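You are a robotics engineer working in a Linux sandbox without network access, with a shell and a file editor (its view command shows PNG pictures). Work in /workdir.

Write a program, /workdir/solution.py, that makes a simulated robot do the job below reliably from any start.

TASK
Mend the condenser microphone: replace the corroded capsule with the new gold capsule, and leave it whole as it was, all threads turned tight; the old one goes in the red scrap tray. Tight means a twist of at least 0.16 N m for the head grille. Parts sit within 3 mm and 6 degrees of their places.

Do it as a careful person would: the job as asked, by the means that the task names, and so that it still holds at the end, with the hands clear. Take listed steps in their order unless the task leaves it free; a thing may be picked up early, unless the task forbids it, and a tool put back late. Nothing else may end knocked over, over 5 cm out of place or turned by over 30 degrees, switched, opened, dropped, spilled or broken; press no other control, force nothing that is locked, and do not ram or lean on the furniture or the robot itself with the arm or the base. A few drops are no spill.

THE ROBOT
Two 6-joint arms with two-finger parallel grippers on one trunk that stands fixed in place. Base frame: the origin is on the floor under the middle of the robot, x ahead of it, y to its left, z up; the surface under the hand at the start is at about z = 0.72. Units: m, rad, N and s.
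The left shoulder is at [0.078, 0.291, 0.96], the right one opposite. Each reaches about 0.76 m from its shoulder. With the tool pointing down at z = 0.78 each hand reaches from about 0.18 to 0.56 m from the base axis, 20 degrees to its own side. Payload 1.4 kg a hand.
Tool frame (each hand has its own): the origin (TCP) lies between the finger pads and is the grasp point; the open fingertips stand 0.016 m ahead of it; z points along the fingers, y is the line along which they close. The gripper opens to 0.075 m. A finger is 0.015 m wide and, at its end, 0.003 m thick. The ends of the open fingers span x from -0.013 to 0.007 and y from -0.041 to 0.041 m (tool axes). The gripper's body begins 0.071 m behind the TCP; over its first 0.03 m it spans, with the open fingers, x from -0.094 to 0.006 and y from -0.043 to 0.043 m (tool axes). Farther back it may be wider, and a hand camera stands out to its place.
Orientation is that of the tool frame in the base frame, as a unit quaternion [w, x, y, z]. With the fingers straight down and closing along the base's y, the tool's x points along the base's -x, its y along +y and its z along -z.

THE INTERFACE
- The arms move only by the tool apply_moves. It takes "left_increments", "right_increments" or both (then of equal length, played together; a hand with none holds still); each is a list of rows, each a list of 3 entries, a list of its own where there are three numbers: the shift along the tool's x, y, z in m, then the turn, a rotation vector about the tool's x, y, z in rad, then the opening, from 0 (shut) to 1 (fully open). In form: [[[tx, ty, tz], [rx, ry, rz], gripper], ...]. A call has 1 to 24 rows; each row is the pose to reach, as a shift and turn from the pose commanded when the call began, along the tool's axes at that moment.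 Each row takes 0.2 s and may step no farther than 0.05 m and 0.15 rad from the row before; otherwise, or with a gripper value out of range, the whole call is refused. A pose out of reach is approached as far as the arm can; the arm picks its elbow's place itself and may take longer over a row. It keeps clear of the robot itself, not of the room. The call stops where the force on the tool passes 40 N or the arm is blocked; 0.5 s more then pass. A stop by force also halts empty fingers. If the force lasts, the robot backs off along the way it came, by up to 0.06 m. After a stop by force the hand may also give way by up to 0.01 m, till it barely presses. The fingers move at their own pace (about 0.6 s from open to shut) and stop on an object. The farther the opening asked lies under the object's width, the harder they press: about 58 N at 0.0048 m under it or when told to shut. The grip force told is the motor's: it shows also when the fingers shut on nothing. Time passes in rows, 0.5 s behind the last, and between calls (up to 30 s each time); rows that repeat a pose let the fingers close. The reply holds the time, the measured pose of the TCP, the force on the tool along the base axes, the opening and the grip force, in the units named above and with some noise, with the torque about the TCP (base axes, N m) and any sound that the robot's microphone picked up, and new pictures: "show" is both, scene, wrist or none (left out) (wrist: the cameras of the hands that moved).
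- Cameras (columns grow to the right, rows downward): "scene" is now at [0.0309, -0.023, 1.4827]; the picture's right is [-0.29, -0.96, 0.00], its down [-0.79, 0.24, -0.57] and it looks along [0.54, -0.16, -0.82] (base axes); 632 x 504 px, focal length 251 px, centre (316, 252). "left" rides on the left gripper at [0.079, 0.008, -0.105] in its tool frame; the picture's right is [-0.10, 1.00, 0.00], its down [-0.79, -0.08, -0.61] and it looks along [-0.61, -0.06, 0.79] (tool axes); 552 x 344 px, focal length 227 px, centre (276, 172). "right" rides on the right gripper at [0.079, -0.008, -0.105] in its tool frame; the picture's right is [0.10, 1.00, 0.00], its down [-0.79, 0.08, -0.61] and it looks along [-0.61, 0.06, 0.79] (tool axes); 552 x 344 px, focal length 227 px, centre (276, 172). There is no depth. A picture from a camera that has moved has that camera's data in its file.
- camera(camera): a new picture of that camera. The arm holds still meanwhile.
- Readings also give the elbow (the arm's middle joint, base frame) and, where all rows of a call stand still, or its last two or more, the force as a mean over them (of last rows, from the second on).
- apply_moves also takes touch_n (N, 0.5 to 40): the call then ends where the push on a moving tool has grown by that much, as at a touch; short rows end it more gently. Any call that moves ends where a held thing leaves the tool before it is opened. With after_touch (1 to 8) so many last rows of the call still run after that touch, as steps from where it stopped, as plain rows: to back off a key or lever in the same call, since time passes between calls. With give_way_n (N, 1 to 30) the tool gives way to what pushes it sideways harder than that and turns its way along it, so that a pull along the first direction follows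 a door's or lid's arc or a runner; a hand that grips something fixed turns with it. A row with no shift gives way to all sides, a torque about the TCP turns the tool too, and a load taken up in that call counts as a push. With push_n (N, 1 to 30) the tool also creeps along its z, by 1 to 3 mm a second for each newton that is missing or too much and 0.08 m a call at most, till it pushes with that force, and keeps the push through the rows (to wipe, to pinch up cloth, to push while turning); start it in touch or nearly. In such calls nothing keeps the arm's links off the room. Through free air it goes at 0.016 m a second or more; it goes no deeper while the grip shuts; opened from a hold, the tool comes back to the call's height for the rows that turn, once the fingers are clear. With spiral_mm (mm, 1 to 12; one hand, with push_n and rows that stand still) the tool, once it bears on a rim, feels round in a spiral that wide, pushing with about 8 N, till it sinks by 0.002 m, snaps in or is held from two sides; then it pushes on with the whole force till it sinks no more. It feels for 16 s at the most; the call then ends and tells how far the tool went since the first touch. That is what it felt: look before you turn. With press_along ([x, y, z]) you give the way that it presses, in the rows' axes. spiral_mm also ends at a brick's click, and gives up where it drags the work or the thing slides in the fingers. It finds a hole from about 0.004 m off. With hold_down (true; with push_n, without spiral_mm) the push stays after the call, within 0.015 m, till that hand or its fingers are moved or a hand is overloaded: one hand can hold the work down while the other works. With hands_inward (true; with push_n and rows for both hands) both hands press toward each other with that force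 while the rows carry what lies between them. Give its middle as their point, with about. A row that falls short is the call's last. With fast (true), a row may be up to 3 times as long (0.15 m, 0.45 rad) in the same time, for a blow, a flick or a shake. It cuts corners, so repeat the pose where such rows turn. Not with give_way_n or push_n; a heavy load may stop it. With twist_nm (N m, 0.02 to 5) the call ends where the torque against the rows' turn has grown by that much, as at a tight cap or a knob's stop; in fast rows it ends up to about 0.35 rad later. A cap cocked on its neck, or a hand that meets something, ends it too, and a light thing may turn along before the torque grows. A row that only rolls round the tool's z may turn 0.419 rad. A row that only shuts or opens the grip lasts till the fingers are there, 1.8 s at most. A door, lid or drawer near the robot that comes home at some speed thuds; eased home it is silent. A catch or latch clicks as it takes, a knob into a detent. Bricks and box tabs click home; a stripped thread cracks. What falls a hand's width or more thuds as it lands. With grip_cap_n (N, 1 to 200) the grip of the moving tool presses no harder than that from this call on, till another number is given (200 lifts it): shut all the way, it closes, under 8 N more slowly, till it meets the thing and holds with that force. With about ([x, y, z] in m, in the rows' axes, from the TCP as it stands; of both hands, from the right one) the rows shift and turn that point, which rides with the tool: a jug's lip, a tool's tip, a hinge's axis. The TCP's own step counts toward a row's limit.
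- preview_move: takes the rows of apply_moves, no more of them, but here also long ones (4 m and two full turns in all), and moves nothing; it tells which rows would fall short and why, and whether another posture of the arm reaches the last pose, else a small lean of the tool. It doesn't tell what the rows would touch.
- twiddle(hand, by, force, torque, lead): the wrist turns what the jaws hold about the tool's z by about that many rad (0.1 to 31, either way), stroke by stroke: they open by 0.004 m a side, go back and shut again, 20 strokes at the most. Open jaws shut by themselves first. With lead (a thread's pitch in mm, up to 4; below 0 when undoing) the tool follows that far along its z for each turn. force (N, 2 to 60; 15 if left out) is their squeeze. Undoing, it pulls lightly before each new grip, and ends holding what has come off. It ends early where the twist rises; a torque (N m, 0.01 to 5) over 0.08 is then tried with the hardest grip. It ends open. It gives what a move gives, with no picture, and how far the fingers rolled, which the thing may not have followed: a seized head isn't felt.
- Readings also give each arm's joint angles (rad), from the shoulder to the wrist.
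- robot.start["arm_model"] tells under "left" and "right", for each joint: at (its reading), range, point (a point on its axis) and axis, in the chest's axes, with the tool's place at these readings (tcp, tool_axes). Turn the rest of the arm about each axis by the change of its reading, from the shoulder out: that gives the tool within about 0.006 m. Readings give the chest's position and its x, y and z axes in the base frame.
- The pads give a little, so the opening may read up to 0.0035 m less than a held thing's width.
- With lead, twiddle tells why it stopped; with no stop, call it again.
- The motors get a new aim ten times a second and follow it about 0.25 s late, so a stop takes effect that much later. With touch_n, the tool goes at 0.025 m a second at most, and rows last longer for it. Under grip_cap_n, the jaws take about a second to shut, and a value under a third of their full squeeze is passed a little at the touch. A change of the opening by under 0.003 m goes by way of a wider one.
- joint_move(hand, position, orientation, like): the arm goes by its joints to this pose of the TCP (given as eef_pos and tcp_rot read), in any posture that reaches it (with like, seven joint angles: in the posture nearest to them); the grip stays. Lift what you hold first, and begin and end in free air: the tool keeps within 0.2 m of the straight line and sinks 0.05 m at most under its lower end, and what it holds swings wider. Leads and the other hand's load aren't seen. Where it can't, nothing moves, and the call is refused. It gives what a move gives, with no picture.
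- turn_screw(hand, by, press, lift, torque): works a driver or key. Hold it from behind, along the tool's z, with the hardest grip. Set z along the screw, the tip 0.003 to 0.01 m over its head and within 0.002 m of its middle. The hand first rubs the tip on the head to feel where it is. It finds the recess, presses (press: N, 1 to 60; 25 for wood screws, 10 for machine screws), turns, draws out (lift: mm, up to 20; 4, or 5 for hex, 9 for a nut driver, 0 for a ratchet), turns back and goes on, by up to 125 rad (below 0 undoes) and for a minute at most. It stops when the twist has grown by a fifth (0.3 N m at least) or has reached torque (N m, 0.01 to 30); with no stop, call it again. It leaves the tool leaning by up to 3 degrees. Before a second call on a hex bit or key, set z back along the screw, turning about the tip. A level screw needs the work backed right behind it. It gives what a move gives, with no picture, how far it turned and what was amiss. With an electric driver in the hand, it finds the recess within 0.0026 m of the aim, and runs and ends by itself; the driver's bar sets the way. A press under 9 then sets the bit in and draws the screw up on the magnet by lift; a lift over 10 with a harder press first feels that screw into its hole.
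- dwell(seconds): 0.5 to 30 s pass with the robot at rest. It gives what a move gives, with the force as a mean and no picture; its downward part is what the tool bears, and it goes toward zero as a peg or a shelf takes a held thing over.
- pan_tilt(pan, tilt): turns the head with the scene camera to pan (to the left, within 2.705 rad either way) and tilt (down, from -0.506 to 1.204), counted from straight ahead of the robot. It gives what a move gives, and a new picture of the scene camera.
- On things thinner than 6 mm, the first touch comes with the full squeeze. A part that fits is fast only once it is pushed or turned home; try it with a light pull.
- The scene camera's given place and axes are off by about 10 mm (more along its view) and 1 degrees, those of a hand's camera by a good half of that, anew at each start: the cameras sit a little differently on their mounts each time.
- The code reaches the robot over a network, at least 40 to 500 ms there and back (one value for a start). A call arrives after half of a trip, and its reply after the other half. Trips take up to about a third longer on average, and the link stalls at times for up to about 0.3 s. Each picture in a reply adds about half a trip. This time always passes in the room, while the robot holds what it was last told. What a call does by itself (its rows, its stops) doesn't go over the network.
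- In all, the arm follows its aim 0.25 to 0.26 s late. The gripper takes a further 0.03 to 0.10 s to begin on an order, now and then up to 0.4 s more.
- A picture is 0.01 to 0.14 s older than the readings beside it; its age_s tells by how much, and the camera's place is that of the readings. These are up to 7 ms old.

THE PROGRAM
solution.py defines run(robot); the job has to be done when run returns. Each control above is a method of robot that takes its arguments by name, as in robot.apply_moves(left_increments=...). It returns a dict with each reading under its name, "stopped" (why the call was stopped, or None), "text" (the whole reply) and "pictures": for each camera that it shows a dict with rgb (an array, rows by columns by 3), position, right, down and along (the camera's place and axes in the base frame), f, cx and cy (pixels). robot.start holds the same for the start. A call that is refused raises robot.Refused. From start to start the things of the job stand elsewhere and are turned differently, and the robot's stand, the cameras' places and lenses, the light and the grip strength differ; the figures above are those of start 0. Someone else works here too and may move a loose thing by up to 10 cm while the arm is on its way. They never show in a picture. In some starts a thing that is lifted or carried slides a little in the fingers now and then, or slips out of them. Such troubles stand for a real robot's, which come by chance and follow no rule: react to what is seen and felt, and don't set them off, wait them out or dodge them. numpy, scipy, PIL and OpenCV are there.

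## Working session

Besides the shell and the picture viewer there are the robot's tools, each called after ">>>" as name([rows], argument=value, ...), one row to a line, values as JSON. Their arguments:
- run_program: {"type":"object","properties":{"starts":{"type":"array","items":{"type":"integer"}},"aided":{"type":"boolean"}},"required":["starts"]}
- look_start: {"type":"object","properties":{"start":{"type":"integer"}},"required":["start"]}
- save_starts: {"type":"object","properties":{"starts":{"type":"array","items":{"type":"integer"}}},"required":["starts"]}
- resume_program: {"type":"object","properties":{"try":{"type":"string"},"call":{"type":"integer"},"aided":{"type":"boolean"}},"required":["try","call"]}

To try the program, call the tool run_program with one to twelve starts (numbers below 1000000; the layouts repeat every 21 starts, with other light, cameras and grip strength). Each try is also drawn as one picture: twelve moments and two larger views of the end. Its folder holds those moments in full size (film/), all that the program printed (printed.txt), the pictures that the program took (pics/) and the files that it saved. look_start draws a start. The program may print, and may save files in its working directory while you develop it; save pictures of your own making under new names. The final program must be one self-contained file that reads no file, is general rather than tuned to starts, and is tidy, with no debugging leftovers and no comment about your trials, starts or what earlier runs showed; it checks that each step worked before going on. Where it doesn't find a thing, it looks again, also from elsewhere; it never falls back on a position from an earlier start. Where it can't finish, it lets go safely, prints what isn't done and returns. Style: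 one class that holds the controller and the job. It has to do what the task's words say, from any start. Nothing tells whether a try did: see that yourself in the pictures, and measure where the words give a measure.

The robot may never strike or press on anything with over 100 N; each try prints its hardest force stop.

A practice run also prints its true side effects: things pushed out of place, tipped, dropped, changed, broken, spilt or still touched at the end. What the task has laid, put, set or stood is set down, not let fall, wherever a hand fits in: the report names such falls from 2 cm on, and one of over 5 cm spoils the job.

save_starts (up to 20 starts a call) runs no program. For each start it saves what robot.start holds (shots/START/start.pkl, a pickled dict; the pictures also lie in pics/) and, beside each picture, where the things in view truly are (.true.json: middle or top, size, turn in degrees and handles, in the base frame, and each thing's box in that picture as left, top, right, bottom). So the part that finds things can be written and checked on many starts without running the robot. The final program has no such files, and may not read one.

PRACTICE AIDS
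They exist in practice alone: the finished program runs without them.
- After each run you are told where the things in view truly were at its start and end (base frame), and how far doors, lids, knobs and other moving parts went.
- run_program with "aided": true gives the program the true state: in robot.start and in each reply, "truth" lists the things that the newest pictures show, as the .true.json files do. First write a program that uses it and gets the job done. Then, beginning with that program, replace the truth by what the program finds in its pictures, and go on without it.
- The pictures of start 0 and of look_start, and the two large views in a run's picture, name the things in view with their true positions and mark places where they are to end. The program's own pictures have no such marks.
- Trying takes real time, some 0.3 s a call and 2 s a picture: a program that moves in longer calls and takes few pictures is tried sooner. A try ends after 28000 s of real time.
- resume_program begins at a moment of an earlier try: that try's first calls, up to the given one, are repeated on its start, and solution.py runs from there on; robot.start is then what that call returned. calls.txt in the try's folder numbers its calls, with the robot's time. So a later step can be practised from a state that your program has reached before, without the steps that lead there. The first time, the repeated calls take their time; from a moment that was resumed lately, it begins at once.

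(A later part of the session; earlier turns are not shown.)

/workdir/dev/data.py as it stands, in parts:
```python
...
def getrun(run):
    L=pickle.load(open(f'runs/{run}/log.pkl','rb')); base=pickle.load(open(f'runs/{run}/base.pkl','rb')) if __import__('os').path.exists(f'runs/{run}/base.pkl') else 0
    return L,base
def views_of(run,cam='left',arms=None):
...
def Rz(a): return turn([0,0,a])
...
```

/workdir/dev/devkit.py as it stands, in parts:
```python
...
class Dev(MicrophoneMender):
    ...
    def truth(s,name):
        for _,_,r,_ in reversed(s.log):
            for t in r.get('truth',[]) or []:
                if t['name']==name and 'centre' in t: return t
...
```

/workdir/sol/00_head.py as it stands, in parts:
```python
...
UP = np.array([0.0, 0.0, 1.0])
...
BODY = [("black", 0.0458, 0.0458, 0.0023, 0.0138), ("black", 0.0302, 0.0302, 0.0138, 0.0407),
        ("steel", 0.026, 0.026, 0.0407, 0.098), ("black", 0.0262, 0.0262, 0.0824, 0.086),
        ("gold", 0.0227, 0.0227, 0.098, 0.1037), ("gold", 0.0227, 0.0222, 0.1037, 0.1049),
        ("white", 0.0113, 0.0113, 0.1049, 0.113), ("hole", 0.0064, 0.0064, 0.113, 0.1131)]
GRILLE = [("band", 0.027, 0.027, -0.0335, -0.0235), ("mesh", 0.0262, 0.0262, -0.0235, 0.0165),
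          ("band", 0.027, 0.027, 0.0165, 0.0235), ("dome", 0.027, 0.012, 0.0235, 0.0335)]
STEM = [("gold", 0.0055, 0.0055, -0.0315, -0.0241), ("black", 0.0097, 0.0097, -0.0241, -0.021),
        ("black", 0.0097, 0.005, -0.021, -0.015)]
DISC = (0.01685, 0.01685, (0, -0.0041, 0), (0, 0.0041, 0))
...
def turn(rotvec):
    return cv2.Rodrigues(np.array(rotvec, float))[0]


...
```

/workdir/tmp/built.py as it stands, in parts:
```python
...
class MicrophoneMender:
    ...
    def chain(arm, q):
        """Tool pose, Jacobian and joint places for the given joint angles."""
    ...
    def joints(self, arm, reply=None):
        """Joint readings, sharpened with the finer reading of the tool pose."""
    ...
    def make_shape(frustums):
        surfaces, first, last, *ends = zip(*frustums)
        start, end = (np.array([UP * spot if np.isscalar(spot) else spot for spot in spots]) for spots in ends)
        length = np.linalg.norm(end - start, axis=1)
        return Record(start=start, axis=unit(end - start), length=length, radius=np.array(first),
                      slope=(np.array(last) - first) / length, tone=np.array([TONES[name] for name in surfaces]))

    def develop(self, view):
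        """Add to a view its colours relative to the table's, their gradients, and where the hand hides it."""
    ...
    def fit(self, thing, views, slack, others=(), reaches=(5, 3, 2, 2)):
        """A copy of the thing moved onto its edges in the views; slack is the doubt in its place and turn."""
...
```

View /workdir/tmp/m.png

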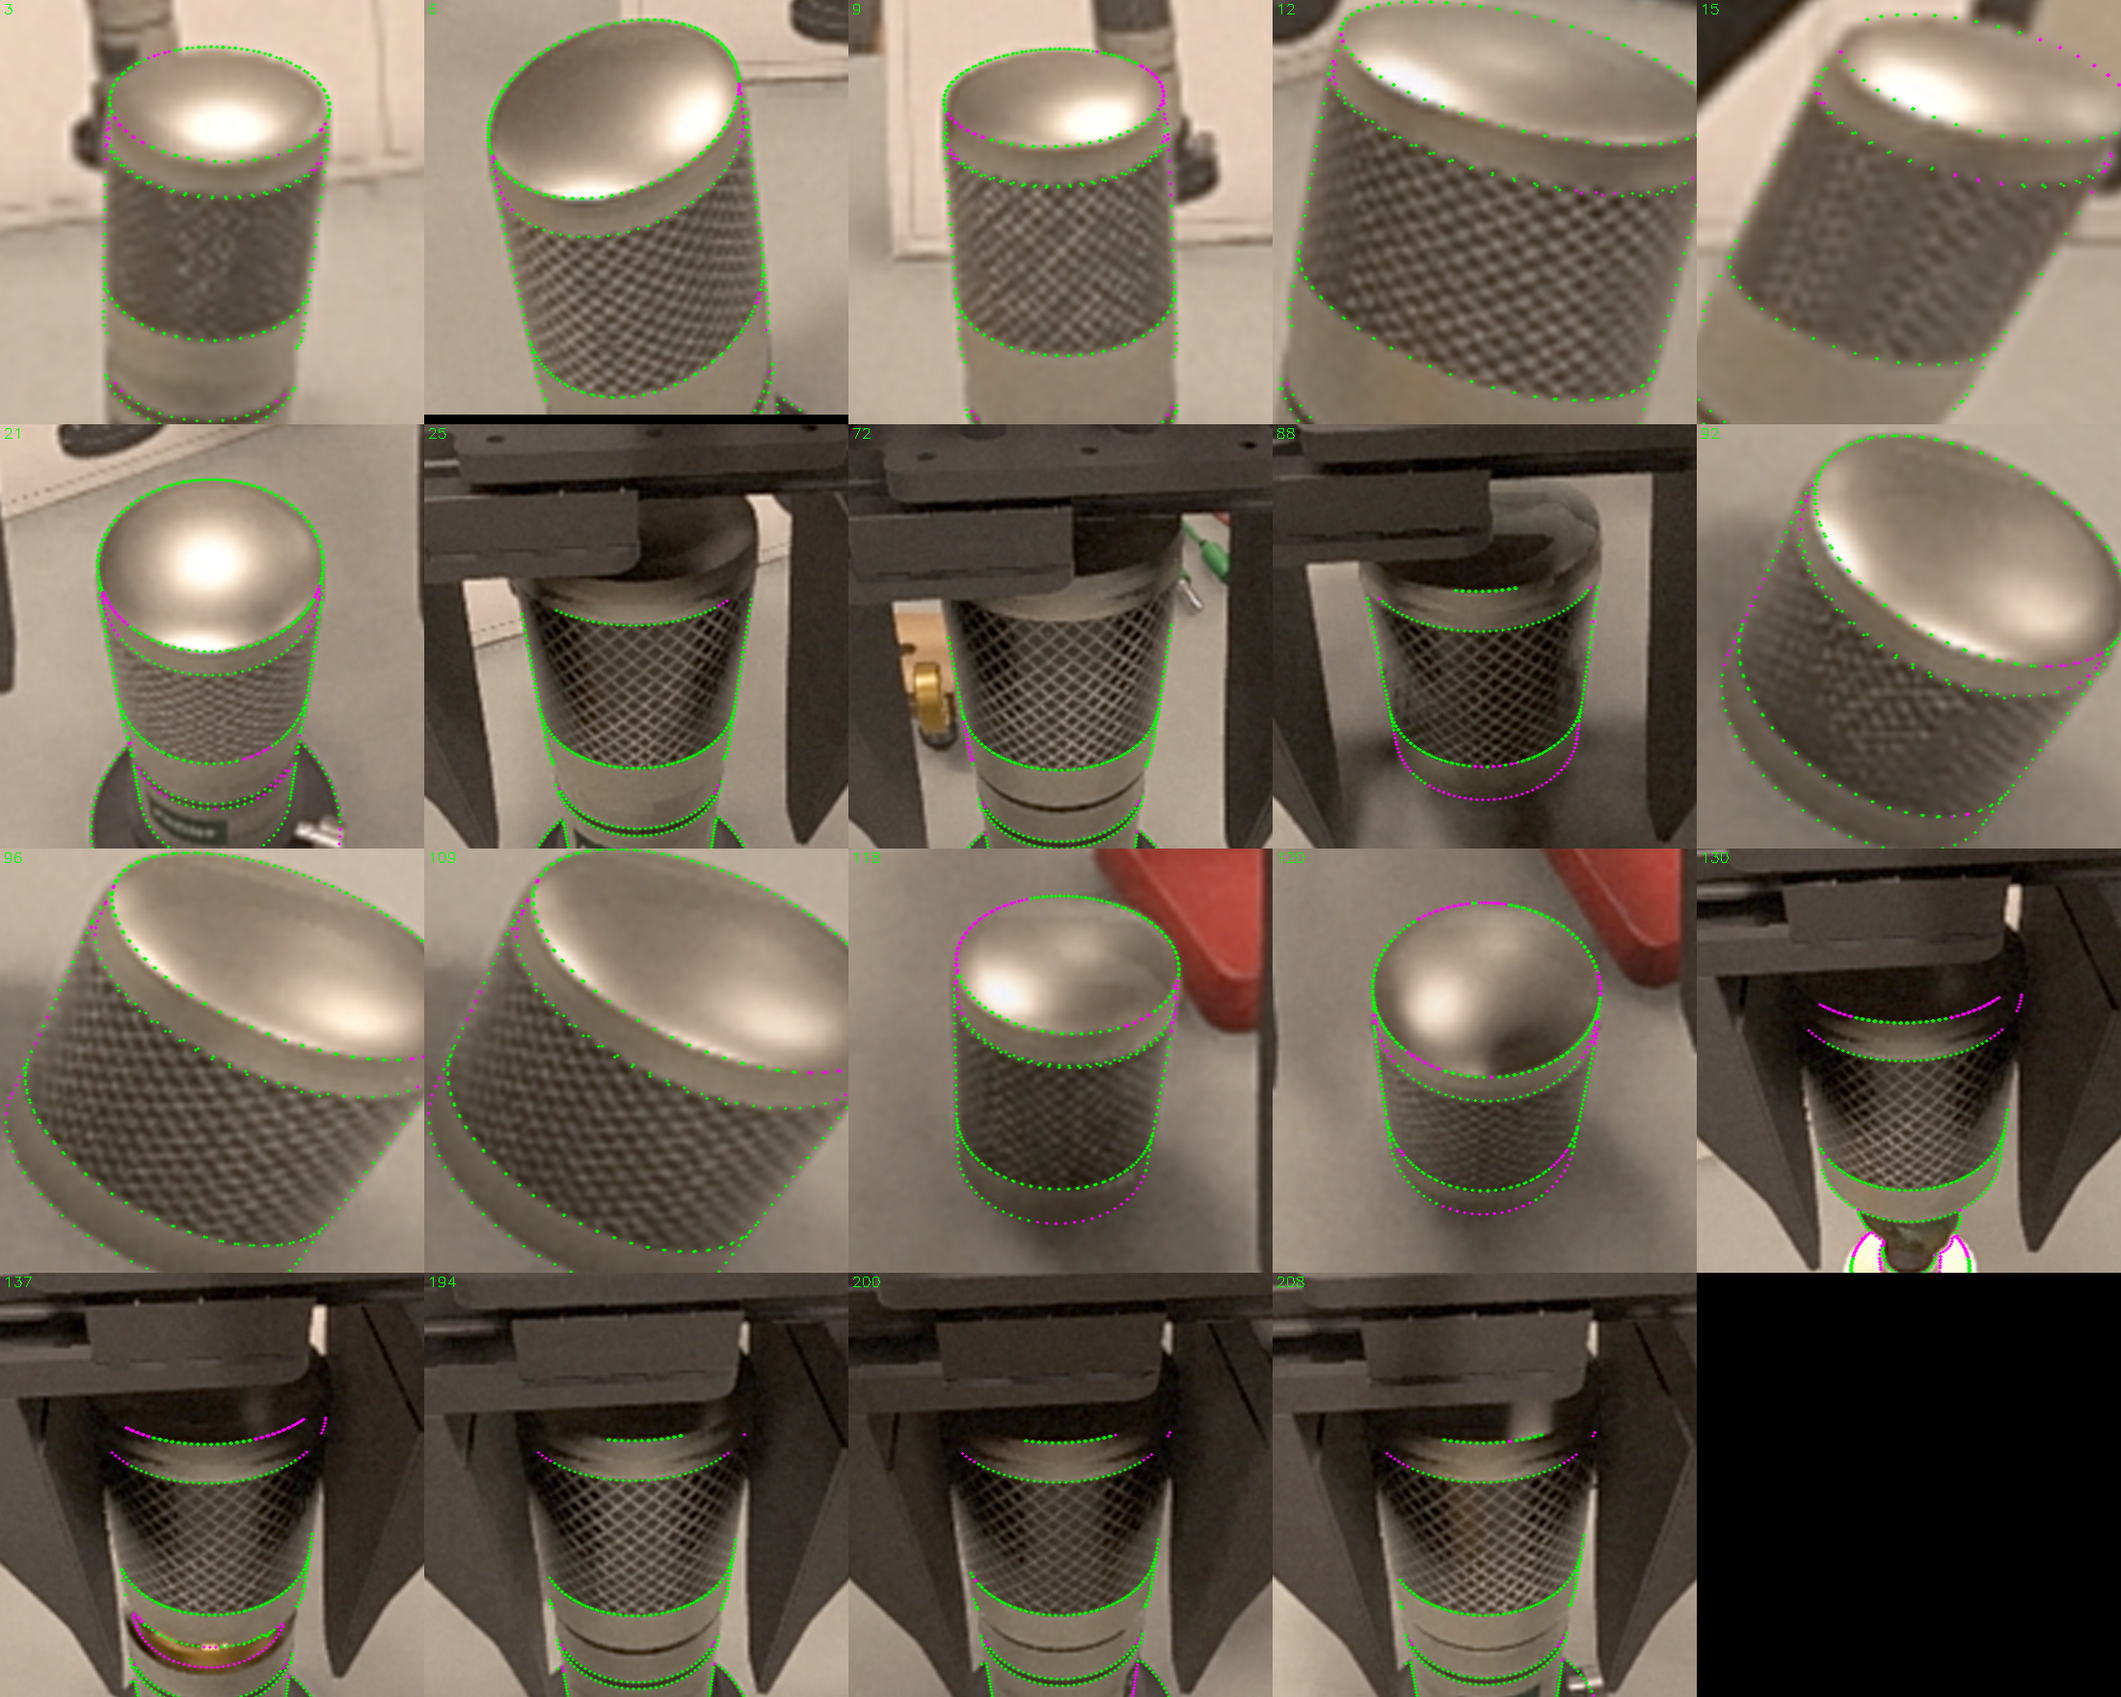

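```bash
cd /workdir; python - <<'E'
s=open('sol/00_head.py').read()
a=s.index('GRILLE = ['); b=s.index('STEM = [')
s=s[:a]+'''GRILLE = [("band", 0.0265, 0.0265, -0.0333, -0.0196), ("mesh", 0.0265, 0.0263, -0.0196, 0.0215),
          ("band", 0.0263, 0.0258, 0.0215, 0.0307), ("dome", 0.0258, 0.0258, 0.0307, 0.0308)]
'''+s[b:]
open('sol/00_head.py','w').write(s)
E
cat > tmp/o.py <<'E'
import sys,time; sys.path.insert(0,'dev')
from dims import *
rng=np.random.default_rng(0)
for blur in (0,1.3):
  print('blur',blur)
  for run,ns,kind in (('016',(130,133,135,137,139),'g'),('017',(158,165,173,176,178,182,184),'g'),('018',(194,196,200,204,208,217,231),'g'),('014',(104,112,139,157),'c'),('013',(102,109,111),'c')):
    m,V=views_of(run+'_start2')
    for n in ns:
        v=V[n]
        if blur: v.rgb=np.clip(cv2.GaussianBlur(v.rgb.astype(np.float32),(0,0),blur)+rng.normal(0,2,v.rgb.shape),0,255).astype(np.uint8)
        m.develop(v); t=v.truth['head grille' if kind=='g' else 'corroded capsule']; mt=np.array([*v.truth['microphone body']['centre'][:2],.72]); off=np.array([-0.0033,-0.0005,-0.003])
        out=[]
        for k in range(4):
            g=Record(shape=m.make_shape(GRILLE if kind=='g' else STEM+[('green',)+DISC]),p=t['centre']+off+rng.normal(0,0.001,3)+(0 if kind=='g' else 0.0078*UP),R=turn(rng.normal(0,0.02,3))@Rz(np.radians(t['yaw'])))
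            mic=m.fit(Record(shape=m.make_shape(BODY),p=mt+off+rng.normal(0,.001,3),R=np.eye(3)),[v],[.003]*3+[.008]*3,[g])
            g=m.fit(g,[v],[.003]*3+[.08]*3,[mic]); mic=m.fit(mic,[v],[.003]*3+[.008]*3,[g],(2,2))
            foot=g.p-g.R[:,2]*(0.0333 if kind=='g' else .032)
            out.append(np.r_[(foot-mic.p)@mic.R*1000,(g.R[:,2]@mic.R)[:2]*57.3,g.support,mic.support])
        out=np.array(out); print(run,n,'foot',out.mean(0).round(2),'sd',out.std(0)[:5].round(1),'truth c',((t['centre']-mt)*1000).round(),t['tilt'],'hand',((g.p-v.tool_p)@v.tool_R*1000).round(1))
E
python tmp/o.py
```

```text
blur 0
016 130 foot [  0.23  -1.57 171.1   -1.36   0.94   0.57   0.55] sd [0.4 0.4 0.9 1.9 1.5] truth c [ -1.  -1. 204.] 0 hand [-40.3  -0.  -10.2]
016 133 foot [ -0.07  -2.06 116.64   0.08   0.2    0.68   0.81] sd [0.1 0.1 0.3 0.1 0. ] truth c [  0.  -2. 150.] 1 hand [-42.   -0.2  -8.4]
016 135 foot [  1.4   -2.64 106.77  -0.53   0.54   0.77   0.82] sd [0.2 0.1 0.4 0.2 0. ] truth c [  2.  -2. 140.] 1 hand [-41.   -0.   -9.7]
016 137 foot [  3.85  -3.78 106.14  -0.98   0.73   0.76   0.79] sd [0. 0. 0. 0. 0.] truth c [  4.  -3. 139.] 2 hand [-41.4  -0.1  -9.2]
016 139 foot [ 10.14   0.25 106.11  -0.65   0.49   0.75   0.87] sd [0.3 0.1 0.5 0.2 0.2] truth c [ 10.   1. 139.] 1 hand [-41.   -0.   -9.6]
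017 158 foot [  4.75  -2.48 109.42   0.2    0.45   0.7    0.8 ] sd [0.1 0.1 0.4 0.2 0.1] truth c [  5.  -2. 143.] 1 hand [-42.9  -0.4  -9.2]
017 165 foot [  2.78  -1.84 108.86  -1.02   1.5    0.66   0.8 ] sd [0.9 0.6 0.4 3.1 2. ] truth c [  3.  -1. 143.] 1 hand [-42.6  -0.4  -8.8]
017 173 foot [  0.38  -0.76 104.69   0.81   0.63   0.54   0.84] sd [0.7 0.7 0.5 1.5 1.4] truth c [  2.   0. 137.] 3 hand [-40.8  -0.4 -10. ]
017 176 foot [ -0.1   -0.29 104.56   2.35  -0.53   0.69   0.84] sd [0.8 0.7 0.3 1.9 1.5] truth c [  2.  -1. 137.] 3 hand [-41.9  -0.4  -9. ]
017 178 foot [ -0.11  -0.38 104.07   2.64   1.05   0.71   0.87] sd [0.2 0.6 0.3 0.5 2.2] truth c [  2.   1. 137.] 3 hand [-41.3  -2.2  -9. ]
017 182 foot [  0.33  -0.44 105.45  -0.1   -0.3    0.59   0.83] sd [0.5 1.6 1.2 2.3 3.7] truth c [  2.  -1. 137.] 4 hand [-41.8  -0.3  -9.1]
017 184 foot [  0.25   0.35 103.48  -1.85  -4.01   0.83   0.85] sd [0.1 0.1 0.3 0.1 0.1] truth c [  0.  -2. 137.] 4 hand [-42.4  -0.5  -8.5]
018 194 foot [ -0.07  -0.59 103.06   0.21   0.48   0.89   0.94] sd [0.1 0.2 0.4 0.  0.2] truth c [  0.   0. 136.] 0 hand [-45.   -0.2 -10.8]
018 196 foot [  0.13  -0.15 103.07  -1.02  -0.38   0.75   0.91] sd [1.4 0.1 0.3 2.1 0.6] truth c [  0.   0. 136.] 0 hand [-44.   -0.1 -12. ]
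018 200 foot [  0.06   0.23 101.74  -0.3   -0.46   0.88   0.9 ] sd [0.1 0.1 0.2 0.1 0.1] truth c [  0.   0. 135.] 0 hand [-44.7  -0.2 -11.3]
018 204 foot [ -0.    -0.34 101.88   0.32   0.53   0.89   0.94] sd [0.1 0.2 0.4 0.  0.2] truth c [  0.   0. 135.] 0 hand [-45.3  -0.1 -10.2]
018 208 foot [ -0.    -0.15 101.82  -0.7    0.76   0.76   0.92] sd [0.4 1.  0.3 1.1 2.3] truth c [  0.   0. 135.] 0 hand [-44.7  -0.1 -10.9]
018 217 foot [  0.05   0.4  100.32  -0.24  -0.3    0.87   0.89] sd [0.1 0.1 0.3 0.1 0.1] truth c [ -1.   0. 134.] 0 hand [-44.8  -0.  -10.1]
018 231 foot [ 0.01  0.27 98.42 -0.26 -0.35  0.8   0.9 ] sd [0.1 0.1 0.2 0.  0.1] truth c [ -1.   0. 132.] 0 hand [-44.4   0.2  -8.8]
014 104 foot [ -8.33   9.06 135.25  -2.2   -2.22   0.83   0.91] sd [0.6 0.7 0.3 4.5 3.1] truth c [ -9.   9. 160.] 0 hand [ 3.5 -0.1  3.7]
014 112 foot [  0.05  -0.02 105.73  -0.39   0.16   0.95   0.94] sd [0.  0.  0.1 0.2 0.2] truth c [  0.   0. 130.] 1 hand [4.1 0.2 2.8]
014 139 foot [ -2.3    2.6  113.08  -0.49  -0.52   0.93   0.94] sd [0.  0.1 0.1 0.1 0.1] truth c [ -2.   3. 138.] 1 hand [3.8 0.1 3.2]
014 157 foot [  5.97   0.19 112.78  -1.85   0.3    0.83   0.95] sd [0.  0.  0.1 0.1 0.1] truth c [  5.   1. 138.] 2 hand [ 3.6 -0.1  3.5]
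013 102 foot [ -0.81   0.08 118.9    1.19  -0.84   0.93   0.94] sd [0.  0.  0.1 0.1 0.1] truth c [  0.   1. 144.] 1 hand [1.6 0.  2.8]
013 109 foot [  2.14   1.58 122.92  -0.25  -0.5    0.94   0.92] sd [0. 0. 0. 0. 0.] truth c [  2.   2. 148.] 1 hand [ 1.7 -0.   2.7]
013 111 foot [  2.78   1.51 112.68  -0.54  -0.41   0.87   0.93] sd [0.  0.  0.1 0.1 0.2] truth c [  3.   2. 138.] 1 hand [1.8 0.  2.6]
blur 1.3
016 130 foot [  0.69  -1.27 169.85  -0.77  -0.59   0.56   0.41] sd [0.9 0.3 0.8 2.3 0.3] truth c [ -1.  -1. 204.] 0 hand [-42.   -0.   -8.4]
016 133 foot [  0.97  -2.32 115.37   0.48  -0.15   0.53   0.61] sd [1.  1.  0.4 1.1 0.5] truth c [  0.  -2. 150.] 1 hand [-42.7  -0.2  -7.4]
016 135 foot [  2.    -2.79 105.75  -0.36   0.09   0.7    0.64] sd [0.1 0.1 0.2 0.1 0. ] truth c [  2.  -2. 140.] 1 hand [-41.8   0.   -8.6]
016 137 foot [  4.93  -4.   105.51  -0.72   0.28   0.7    0.63] sd [0.3 0.2 0.6 0.3 0.1] truth c [  4.  -3. 139.] 2 hand [-41.8  -0.   -8.7]
016 139 foot [ 11.32   0.91 104.7   -0.17   0.98   0.69   0.73] sd [0.3 0.1 0.5 0.2 0.2] truth c [ 10.   1. 139.] 1 hand [-42.7  -0.2  -7.5]
017 158 foot [  6.14  -2.78 108.6    0.89  -0.     0.63   0.57] sd [0.5 0.2 0.8 0.3 0.1] truth c [  5.  -2. 143.] 1 hand [-43.8  -0.3  -8.2]
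017 165 foot [  3.54  -1.75 107.6    0.2    0.34   0.66   0.62] sd [1.  0.7 0.4 3.2 1.8] truth c [  3.  -1. 143.] 1 hand [-43.3  -0.4  -7.8]
017 173 foot [  1.55  -0.73 103.94   0.73  -0.41   0.42   0.65] sd [0.5 0.2 1.  2.2 0.9] truth c [  2.   0. 137.] 3 hand [-41.   -0.3 -10.1]
017 176 foot [  1.01  -0.19 104.5    1.5   -1.08   0.51   0.64] sd [0.4 0.  1.4 2.5 0.7] truth c [  2.  -1. 137.] 3 hand [-42.6  -0.3  -8.1]
017 178 foot [  0.22  -0.04 104.11   2.43   2.37   0.69   0.68] sd [0.1 0.  0.2 0.1 0.1] truth c [  2.   1. 137.] 3 hand [-42.   -0.2  -9.1]
017 182 foot [  0.52  -0.77 103.5    0.95  -1.57   0.49   0.66] sd [0.3 1.3 0.6 0.8 2.4] truth c [  2.  -1. 137.] 4 hand [-41.7  -0.5  -8.8]
017 184 foot [ -0.61  -0.69 101.93  -0.93  -3.     0.68   0.72] sd [1.2 1.1 0.5 1.6 1.6] truth c [  0.  -2. 137.] 4 hand [-42.9  -0.4  -8. ]
018 194 foot [  0.11   0.36 102.36   0.4    0.8    0.86   0.82] sd [0.1 0.2 0.4 0.  0.2] truth c [  0.   0. 136.] 0 hand [-45.   -0.1 -10.8]
018 196 foot [  1.05   0.12 102.32  -0.48  -0.14   0.69   0.7 ] sd [0.9 0.1 0.6 2.3 0.4] truth c [  0.   0. 136.] 0 hand [-44.   -0.2 -11.9]
018 200 foot [  0.18  -0.12 101.07  -0.04  -0.19   0.83   0.76] sd [0.2 0.2 0.5 0.1 0.2] truth c [  0.   0. 135.] 0 hand [-45.5  -0.2 -10.4]
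018 204 foot [  0.43   0.57 100.72   0.45   1.16   0.87   0.82] sd [0.1 0.2 0.4 0.  0.2] truth c [  0.   0. 135.] 0 hand [-46.   -0.1  -9.2]
018 208 foot [  0.23  -0.33 101.03  -0.5   -0.31   0.65   0.76] sd [0.2 0.3 0.7 1.  1.2] truth c [  0.   0. 135.] 0 hand [-45.3  -0.1 -10.2]
018 217 foot [ 0.17  0.   99.23 -0.27 -0.29  0.81  0.76] sd [0.1 0.1 0.3 0.1 0.1] truth c [ -1.   0. 134.] 0 hand [-45.4   0.   -9.3]
018 231 foot [-0.14 -0.29 97.06 -0.33 -0.55  0.73  0.77] sd [0.3 0.2 0.8 0.2 0.4] truth c [ -1.   0. 132.] 0 hand [-45.4   0.1  -7.6]
014 104 foot [ -8.98   9.01 135.39   0.46  -0.16   0.88   0.84] sd [0.  0.  0.1 0.1 0.1] truth c [ -9.   9. 160.] 0 hand [ 3.3 -0.1  4.2]
014 112 foot [  0.36  -0.15 105.52  -0.25  -0.12   0.95   0.88] sd [0. 0. 0. 0. 0.] truth c [  0.   0. 130.] 1 hand [3.5 0.2 3.7]
014 139 foot [ -2.38   2.67 113.15  -0.23  -0.54   0.87   0.86] sd [0.1 0.1 0.1 0.1 0.2] truth c [ -2.   3. 138.] 1 hand [3.7 0.  3.4]
014 157 foot [  5.82   0.31 112.88  -1.6    0.17   0.77   0.88] sd [0.  0.  0.1 0.1 0.2] truth c [  5.   1. 138.] 2 hand [ 3.5 -0.1  3.7]
013 102 foot [ -0.98   0.27 119.09   1.3   -0.91   0.82   0.86] sd [0.4 0.5 0.2 1.1 1.4] truth c [  0.   1. 144.] 1 hand [ 1.3 -0.   3.4]
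013 109 foot [  2.1    1.77 123.15  -0.42  -0.24   0.92   0.84] sd [0.  0.  0.  0.  0.1] truth c [  2.   2. 148.] 1 hand [ 1.7 -0.   2.8]
013 111 foot [  2.85   1.55 112.62  -0.38  -0.71   0.84   0.86] sd [0.  0.  0.1 0.1 0.2] truth c [  3.   2. 138.] 1 hand [1.7 0.  2.7]
```

```bash
cd /workdir; grep -v "camera taken" runs/014_start2/dev.txt | cut -c1-230 | sed 's/T microphone body.*; corroded/cor/' | head -50; cat > tmp/o.py <<'E'
import sys,time; sys.path.insert(0,'dev')
from dims import *
m,V=views_of('017_start2'); L=m.arms['left']; print(L.limits, L.at, L.points, L.axes, L.tcp)
X=[];Y=[]
for run in ('013','014','016','017','018'):
    log,base=getrun(run+'_start2')
    for x in log[1:]:
        if x[0]=='apply_moves' and x[3] and not x[2]['stopped']:
            q=m.joints(L,x[2]); J=m.chain(L,q)[2]; X.append(x[3]['arms']['left']['command']-q); Y.append(-J.T@np.r_[x[2]['left_contact_force'],x[2]['left_torque']])
X=np.array(X);Y=np.array(Y)
for j in range(6): a=np.polyfit(X[:,j],Y[:,j],1); print(j,a,np.std(Y[:,j]-np.polyval(a,X[:,j])),np.corrcoef(X[:,j],Y[:,j])[0,1])
E
python tmp/o.py
```

```text
[105 t=254] hard p [0.4756 0.1322 0.8899]  z [ 0.22  -0.261 -0.94 ] dq [ -5 -34   9  22   2 -13] roll -0.447 F [5.0, -1.8, -0.4] T [-0.06, -0.08, 0.04] w 0.0323 g 57.2
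[108 t=266] hover [ 0. -0.  0.] x0.4 y-0.1 z12.1 
[109 t=268] glide x0.7 y-0.6 z2.8  p [0.4825 0.1199 0.8609]  z [ 0.231 -0.263 -0.937] dq [-3  5 -7 -1  2  1] roll -0.434 F [-3.5, 1.3, -0.9] T [-0.03, -0.02, -0.02] w 0.0323 g 57.0
[110 t=270] push 0.012 x1.0 y-0.3 z2.5  p [0.483  0.12   0.8606]  z [ 0.232 -0.263 -0.936] dq [ -2  17  16 -36   2   1] roll -0.435 F [-1.1, -0.2, 0.3] T [0.02, 0.05, 0.0] w 0.0323 g 57.3
[111 t=271]   > apply_moves heard: snap
[111 t=271] push 0.02 x1.1 y-0.2 z0.9  p [0.483  0.1199 0.859 ]  z [ 0.233 -0.263 -0.936] dq [ -2  27  27 -55   2   1] roll -0.435 F [-0.2, 0.4, 3.7] T [0.06, 0.18, -0.01] w 0.0323 g 57.1
[112 t=271]    T corroded capsule [0.483, 0.123, 0.85] y-139.0 t1
[114 t=275]   > apply_moves heard: pop
[114 t=275] out x1.1 y-0.6 z17.1  p [0.4828 0.1196 0.8752]  z [ 0.226 -0.263 -0.938] dq [ -1 -16  -6   4   1   3] roll -0.435 F [1.6, -0.3, -0.5] T [-0.01, -0.01, -0.02] w 0.0323 g 57.3
[118 t=292] hover [ 0.7873 -0.9057  0.    ] x0.9 y-0.3 z12.3 
[119 t=294] glide x1.0 y-0.6 z3.0  p [0.4827 0.1197 0.8611]  z [ 0.231 -0.261 -0.937] dq [-2  5 -9 -2  0 -1] roll -0.433 F [-4.9, 1.1, -0.6] T [-0.05, -0.01, 0.0] w 0.0323 g 57.7
[120 t=296] push 0.012 x1.2 y-0.5 z2.6  p [0.4829 0.1197 0.8607]  z [ 0.231 -0.26  -0.937] dq [ -2  17  15 -39   0  -1] roll -0.433 F [-1.1, 0.5, 0.4] T [0.06, 0.1, -0.02] w 0.0323 g 57.1
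[121 t=297] push 0.02 x1.5 y-0.6 z1.3  p [0.4831 0.1194 0.8594]  z [ 0.231 -0.26  -0.937] dq [ -3  25  29 -61   0  -1] roll -0.433 F [-1.2, -0.3, 2.9] T [0.03, 0.11, -0.01] w 0.0323 g 56.7
[122 t=297]    T corroded capsule [0.483, 0.123, 0.851] y-139.0 t1
[123 t=298]   > apply_moves heard: snap
[124 t=301]   > apply_moves heard: pop
[124 t=301] out x2.2 y-0.6 z18.2  p [0.4835 0.1189 0.8763]  z [ 0.226 -0.258 -0.939] dq [  0 -19   1   0   1   0] roll -0.433 F [1.6, 0.1, -0.6] T [-0.01, 0.01, 0.01] w 0.0323 g 57.0
[127 t=312] hover [ 0.9057  0.7873 -0.    ] x-0.1 y1.1 z12.0 
[128 t=315] glide x0.4 y0.3 z3.1  p [0.483  0.1208 0.8612]  z [ 0.227 -0.264 -0.937] dq [-2  3 -2 -9  5  2] roll -0.438 F [-0.1, 0.6, -1.0] T [0.04, 0.01, -0.04] w 0.0323 g 57.1
[129 t=316] push 0.012 x0.9 y0.6 z1.8  p [0.4835 0.1206 0.8599]  z [ 0.23  -0.265 -0.936] dq [ -2  15  17 -38   5   2] roll -0.438 F [0.7, -2.1, 3.7] T [0.05, 0.13, -0.02] w 0.0323 g 56.5
[130 t=317]   > apply_moves heard: snap
[130 t=317] push 0.02 x1.1 y0.1 z0.7  p [0.4833 0.1201 0.8588]  z [ 0.23  -0.267 -0.936] dq [ -3  26  28 -58   6  -1] roll -0.436 F [1.6, 0.1, 9.7] T [0.01, 0.29, -0.05] w 0.0323 g 56.6
[131 t=317]    T corroded capsule [0.483, 0.123, 0.85] y-139.0 t0
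[133 t=321]   > apply_moves heard: pop
[133 t=321] out x1.9 y-0.2 z18.5  p [0.4836 0.1194 0.8766]  z [ 0.224 -0.267 -0.937] dq [  0 -18   2  -3   1   2] roll -0.438 F [2.1, -1.1, -1.2] T [0.0, 0.05, -0.01] w 0.0323 g 57.6
[135 t=328] hover [-1.3121  1.5094 -0.    ] x-1.7 y0.2 z11.8 
[136 t=330] glide x-2.3 y-1.0 z8.4  p [0.4802 0.122  0.8665]  z [ 0.228 -0.26  -0.938] dq [ -3   9   9 -28   1   3] roll -0.438 F [-2.5, 0.0, 4.9] T [0.03, 0.07, 0.02] w 0.0323 g 57.4
[137 t=331] push 0.012 x-2.2 y-0.8 z8.0  p [0.4804 0.1221 0.8661]  z [ 0.229 -0.259 -0.938] dq [ -3  22  31 -63   0   3] roll -0.438 F [0.3, -0.3, 7.6] T [0.09, 0.2, 0.02] w 0.0323 g 57.3
[138 t=333] push 0.02 x-1.9 y-0.6 z7.6  p [0.4807 0.122  0.8657]  z [ 0.231 -0.26  -0.937] dq [ -3  34  44 -84   0   2] roll -0.438 F [0.2, -0.9, 11.8] T [0.15, 0.29, -0.01] w 0.0323 g 57.2
[139 t=333]    T corroded capsule [0.481, 0.126, 0.858] y-139.0 t1
[141 t=336] out x-1.3 y-0.8 z18.2  p [0.4811 0.1214 0.8763]  z [ 0.227 -0.259 -0.939] dq [ -1 -17   0  -1   1   1] roll -0.438 F [2.4, -1.6, -0.4] T [0.01, 0.04, -0.04] w 0.0323 g 57.3
[146 t=358] hover [ 1.9682 -2.2641  0.    ] x2.1 y0.1 z11.6 
[147 t=360] glide x2.1 y-0.3 z3.4  p [0.4836 0.1191 0.8615]  z [ 0.227 -0.26  -0.938] dq [  0   4  -2 -13   1   0] roll -0.432 F [-1.7, 1.0, 0.3] T [0.02, 0.04, 0.01] w 0.0321 g 57.0
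[148 t=366]   > apply_moves heard: snap
[148 t=366] wiggle x1.6 y-0.8 z1.2  p [0.4829 0.1191 0.8593]  z [ 0.226 -0.263 -0.938] dq [  0   9   0 -21   4   0] roll -0.431 F [-2.8, 1.3, -0.8] T [-0.1, 0.17, 0.0] w 0.0321 g 55.7
[149 t=366]    T corroded capsule [0.483, 0.123, 0.85] y-139.0 t0
[151 t=370]   > apply_moves heard: pop
[151 t=370] out x3.0 y-0.2 z18.1  p [0.4843 0.1185 0.8762]  z [ 0.221 -0.261 -0.94 ] dq [ -1 -23   9  -6   1   0] roll -0.431 F [1.2, -1.5, -1.0] T [0.0, 0.03, 0.02] w 0.0321 g 55.8
[154 t=382] hover [ 0.1973  2.8215 -0.    ] x-2.0 y2.1 z12.2 
[155 t=384] glide x-3.1 y1.4 z8.2  p [0.4815 0.1242 0.8663]  z [ 0.226 -0.258 -0.939] dq [ -2   7  12 -33   0   0] roll -0.441 F [-1.4, 0.5, 4.6] T [0.08, 0.03, 0.02] w 0.0321 g 56.8
[156 t=390] wiggle x3.4 y4.1 z8.2  p [0.4878 0.1211 0.8663]  z [ 0.258 -0.273 -0.927] dq [-2 20  6 -1  1 -2] roll -0.438 F [-1.1, -1.6, 4.3] T [0.01, 0.07, 0.01] w 0.0321 g 56.4
[157 t=390]    T corroded capsule [0.488, 0.124, 0.858] y-139.0 t2
[159 t=393] out x4.7 y4.5 z18.7  p [0.489  0.1203 0.8768]  z [ 0.255 -0.273 -0.928] dq [ -2 -19   5  -4   1   1] roll -0.439 F [3.0, -0.5, -0.8] T [0.0, 0.01, 0.03] w 0.0321 g 56.7
[162 t=405] hover [ 1.9682 -2.2641  0.    ] x2.7 y-0.1 z12.3 
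[163 t=407] glide x1.5 y-0.3 z2.7  p [0.4832 0.1196 0.8608]  z [ 0.228 -0.257 -0.939] dq [-1  4 -6 -9 -3  0] roll -0.431 F [-0.9, 0.9, -1.5] T [0.01, 0.0, -0.02] w 0.0321 g 56.9
[164 t=410]   > apply_moves the left tool went since the first touch: [-0.0002, 0.0004, -0.0008] | heard: snap | stopped in row 3 (left hand): it sank and bears again, or is held from two sides; the commanded pose is now the measu
[164 t=410] spiral x1.2 y-0.1 z1.2  p [0.4832 0.1199 0.8593]  z [ 0.229 -0.257 -0.939] dq [ -1   4 -13  -2  -3   0] roll -0.431 F [-0.4, 0.5, 2.3] T [-0.07, 0.01, -0.07] w 0.0321 g 56.4
[165 t=410]    cor capsule [0.483, 0.123, 0.85] y-139.0 t0
[166 t=412] still x1.3 y-0.3 z1.4  p [0.4832 0.1198 0.8595]  z [ 0.229 -0.259 -0.938] dq [  0   5 -13  -2  -2   0] roll -0.431 F [1.2, 1.1, 0.6] T [-0.25, 0.15, -0.03] w 0.0321 g 55.8
[167 t=414]   > apply_moves heard: pop
[[-2.5831  3.0194]
 [-1.5359  2.0595]
 [ 0.0349  3.0543]
 [-1.5359  1.5359]
 [ 0.0349  3.1067]
 [-2.0595  2.0595]] [0.2129 0.1375 1.6019 1.3832 1.5788 0.2011] [[0.06   0.3001 0.9191]
 [0.0795 0.2959 0.96  ]
 [0.1149 0.2882 1.2215]
 [0.3608 0.235  1.2396]
 [0.4008 0.2262 1.1663]
 [0.3629 0.2348 1.1303]] [[ 0.      0.     -1.    ]
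 [ 0.2117  0.9773  0.    ]
 [ 0.2117  0.9773  0.    ]
 [ 0.2117  0.9773  0.    ]
 [ 0.9772 -0.2116  0.0191]
 [-0.0203 -0.0038  0.9998]] [0.3216 0.2358 0.9984]
0 [30.969   0.0358] 0.2734063483858367 0.2444062512048903
1 [26.4039  0.0747] 0.9095289045731971 0.46532121063541165
2 [59.7177 -0.0226] 0.6183632648275544 0.7646120187590576
3 [-6.6377 -0.1213] 0.5972506965275101 -0.1949092768231987
4 [6.8281 0.0026] 0.1138213741262155 0.35536980657943273
5 [ 2.1958 -0.    ] 0.08253271964058348 0.6309964770367875
```

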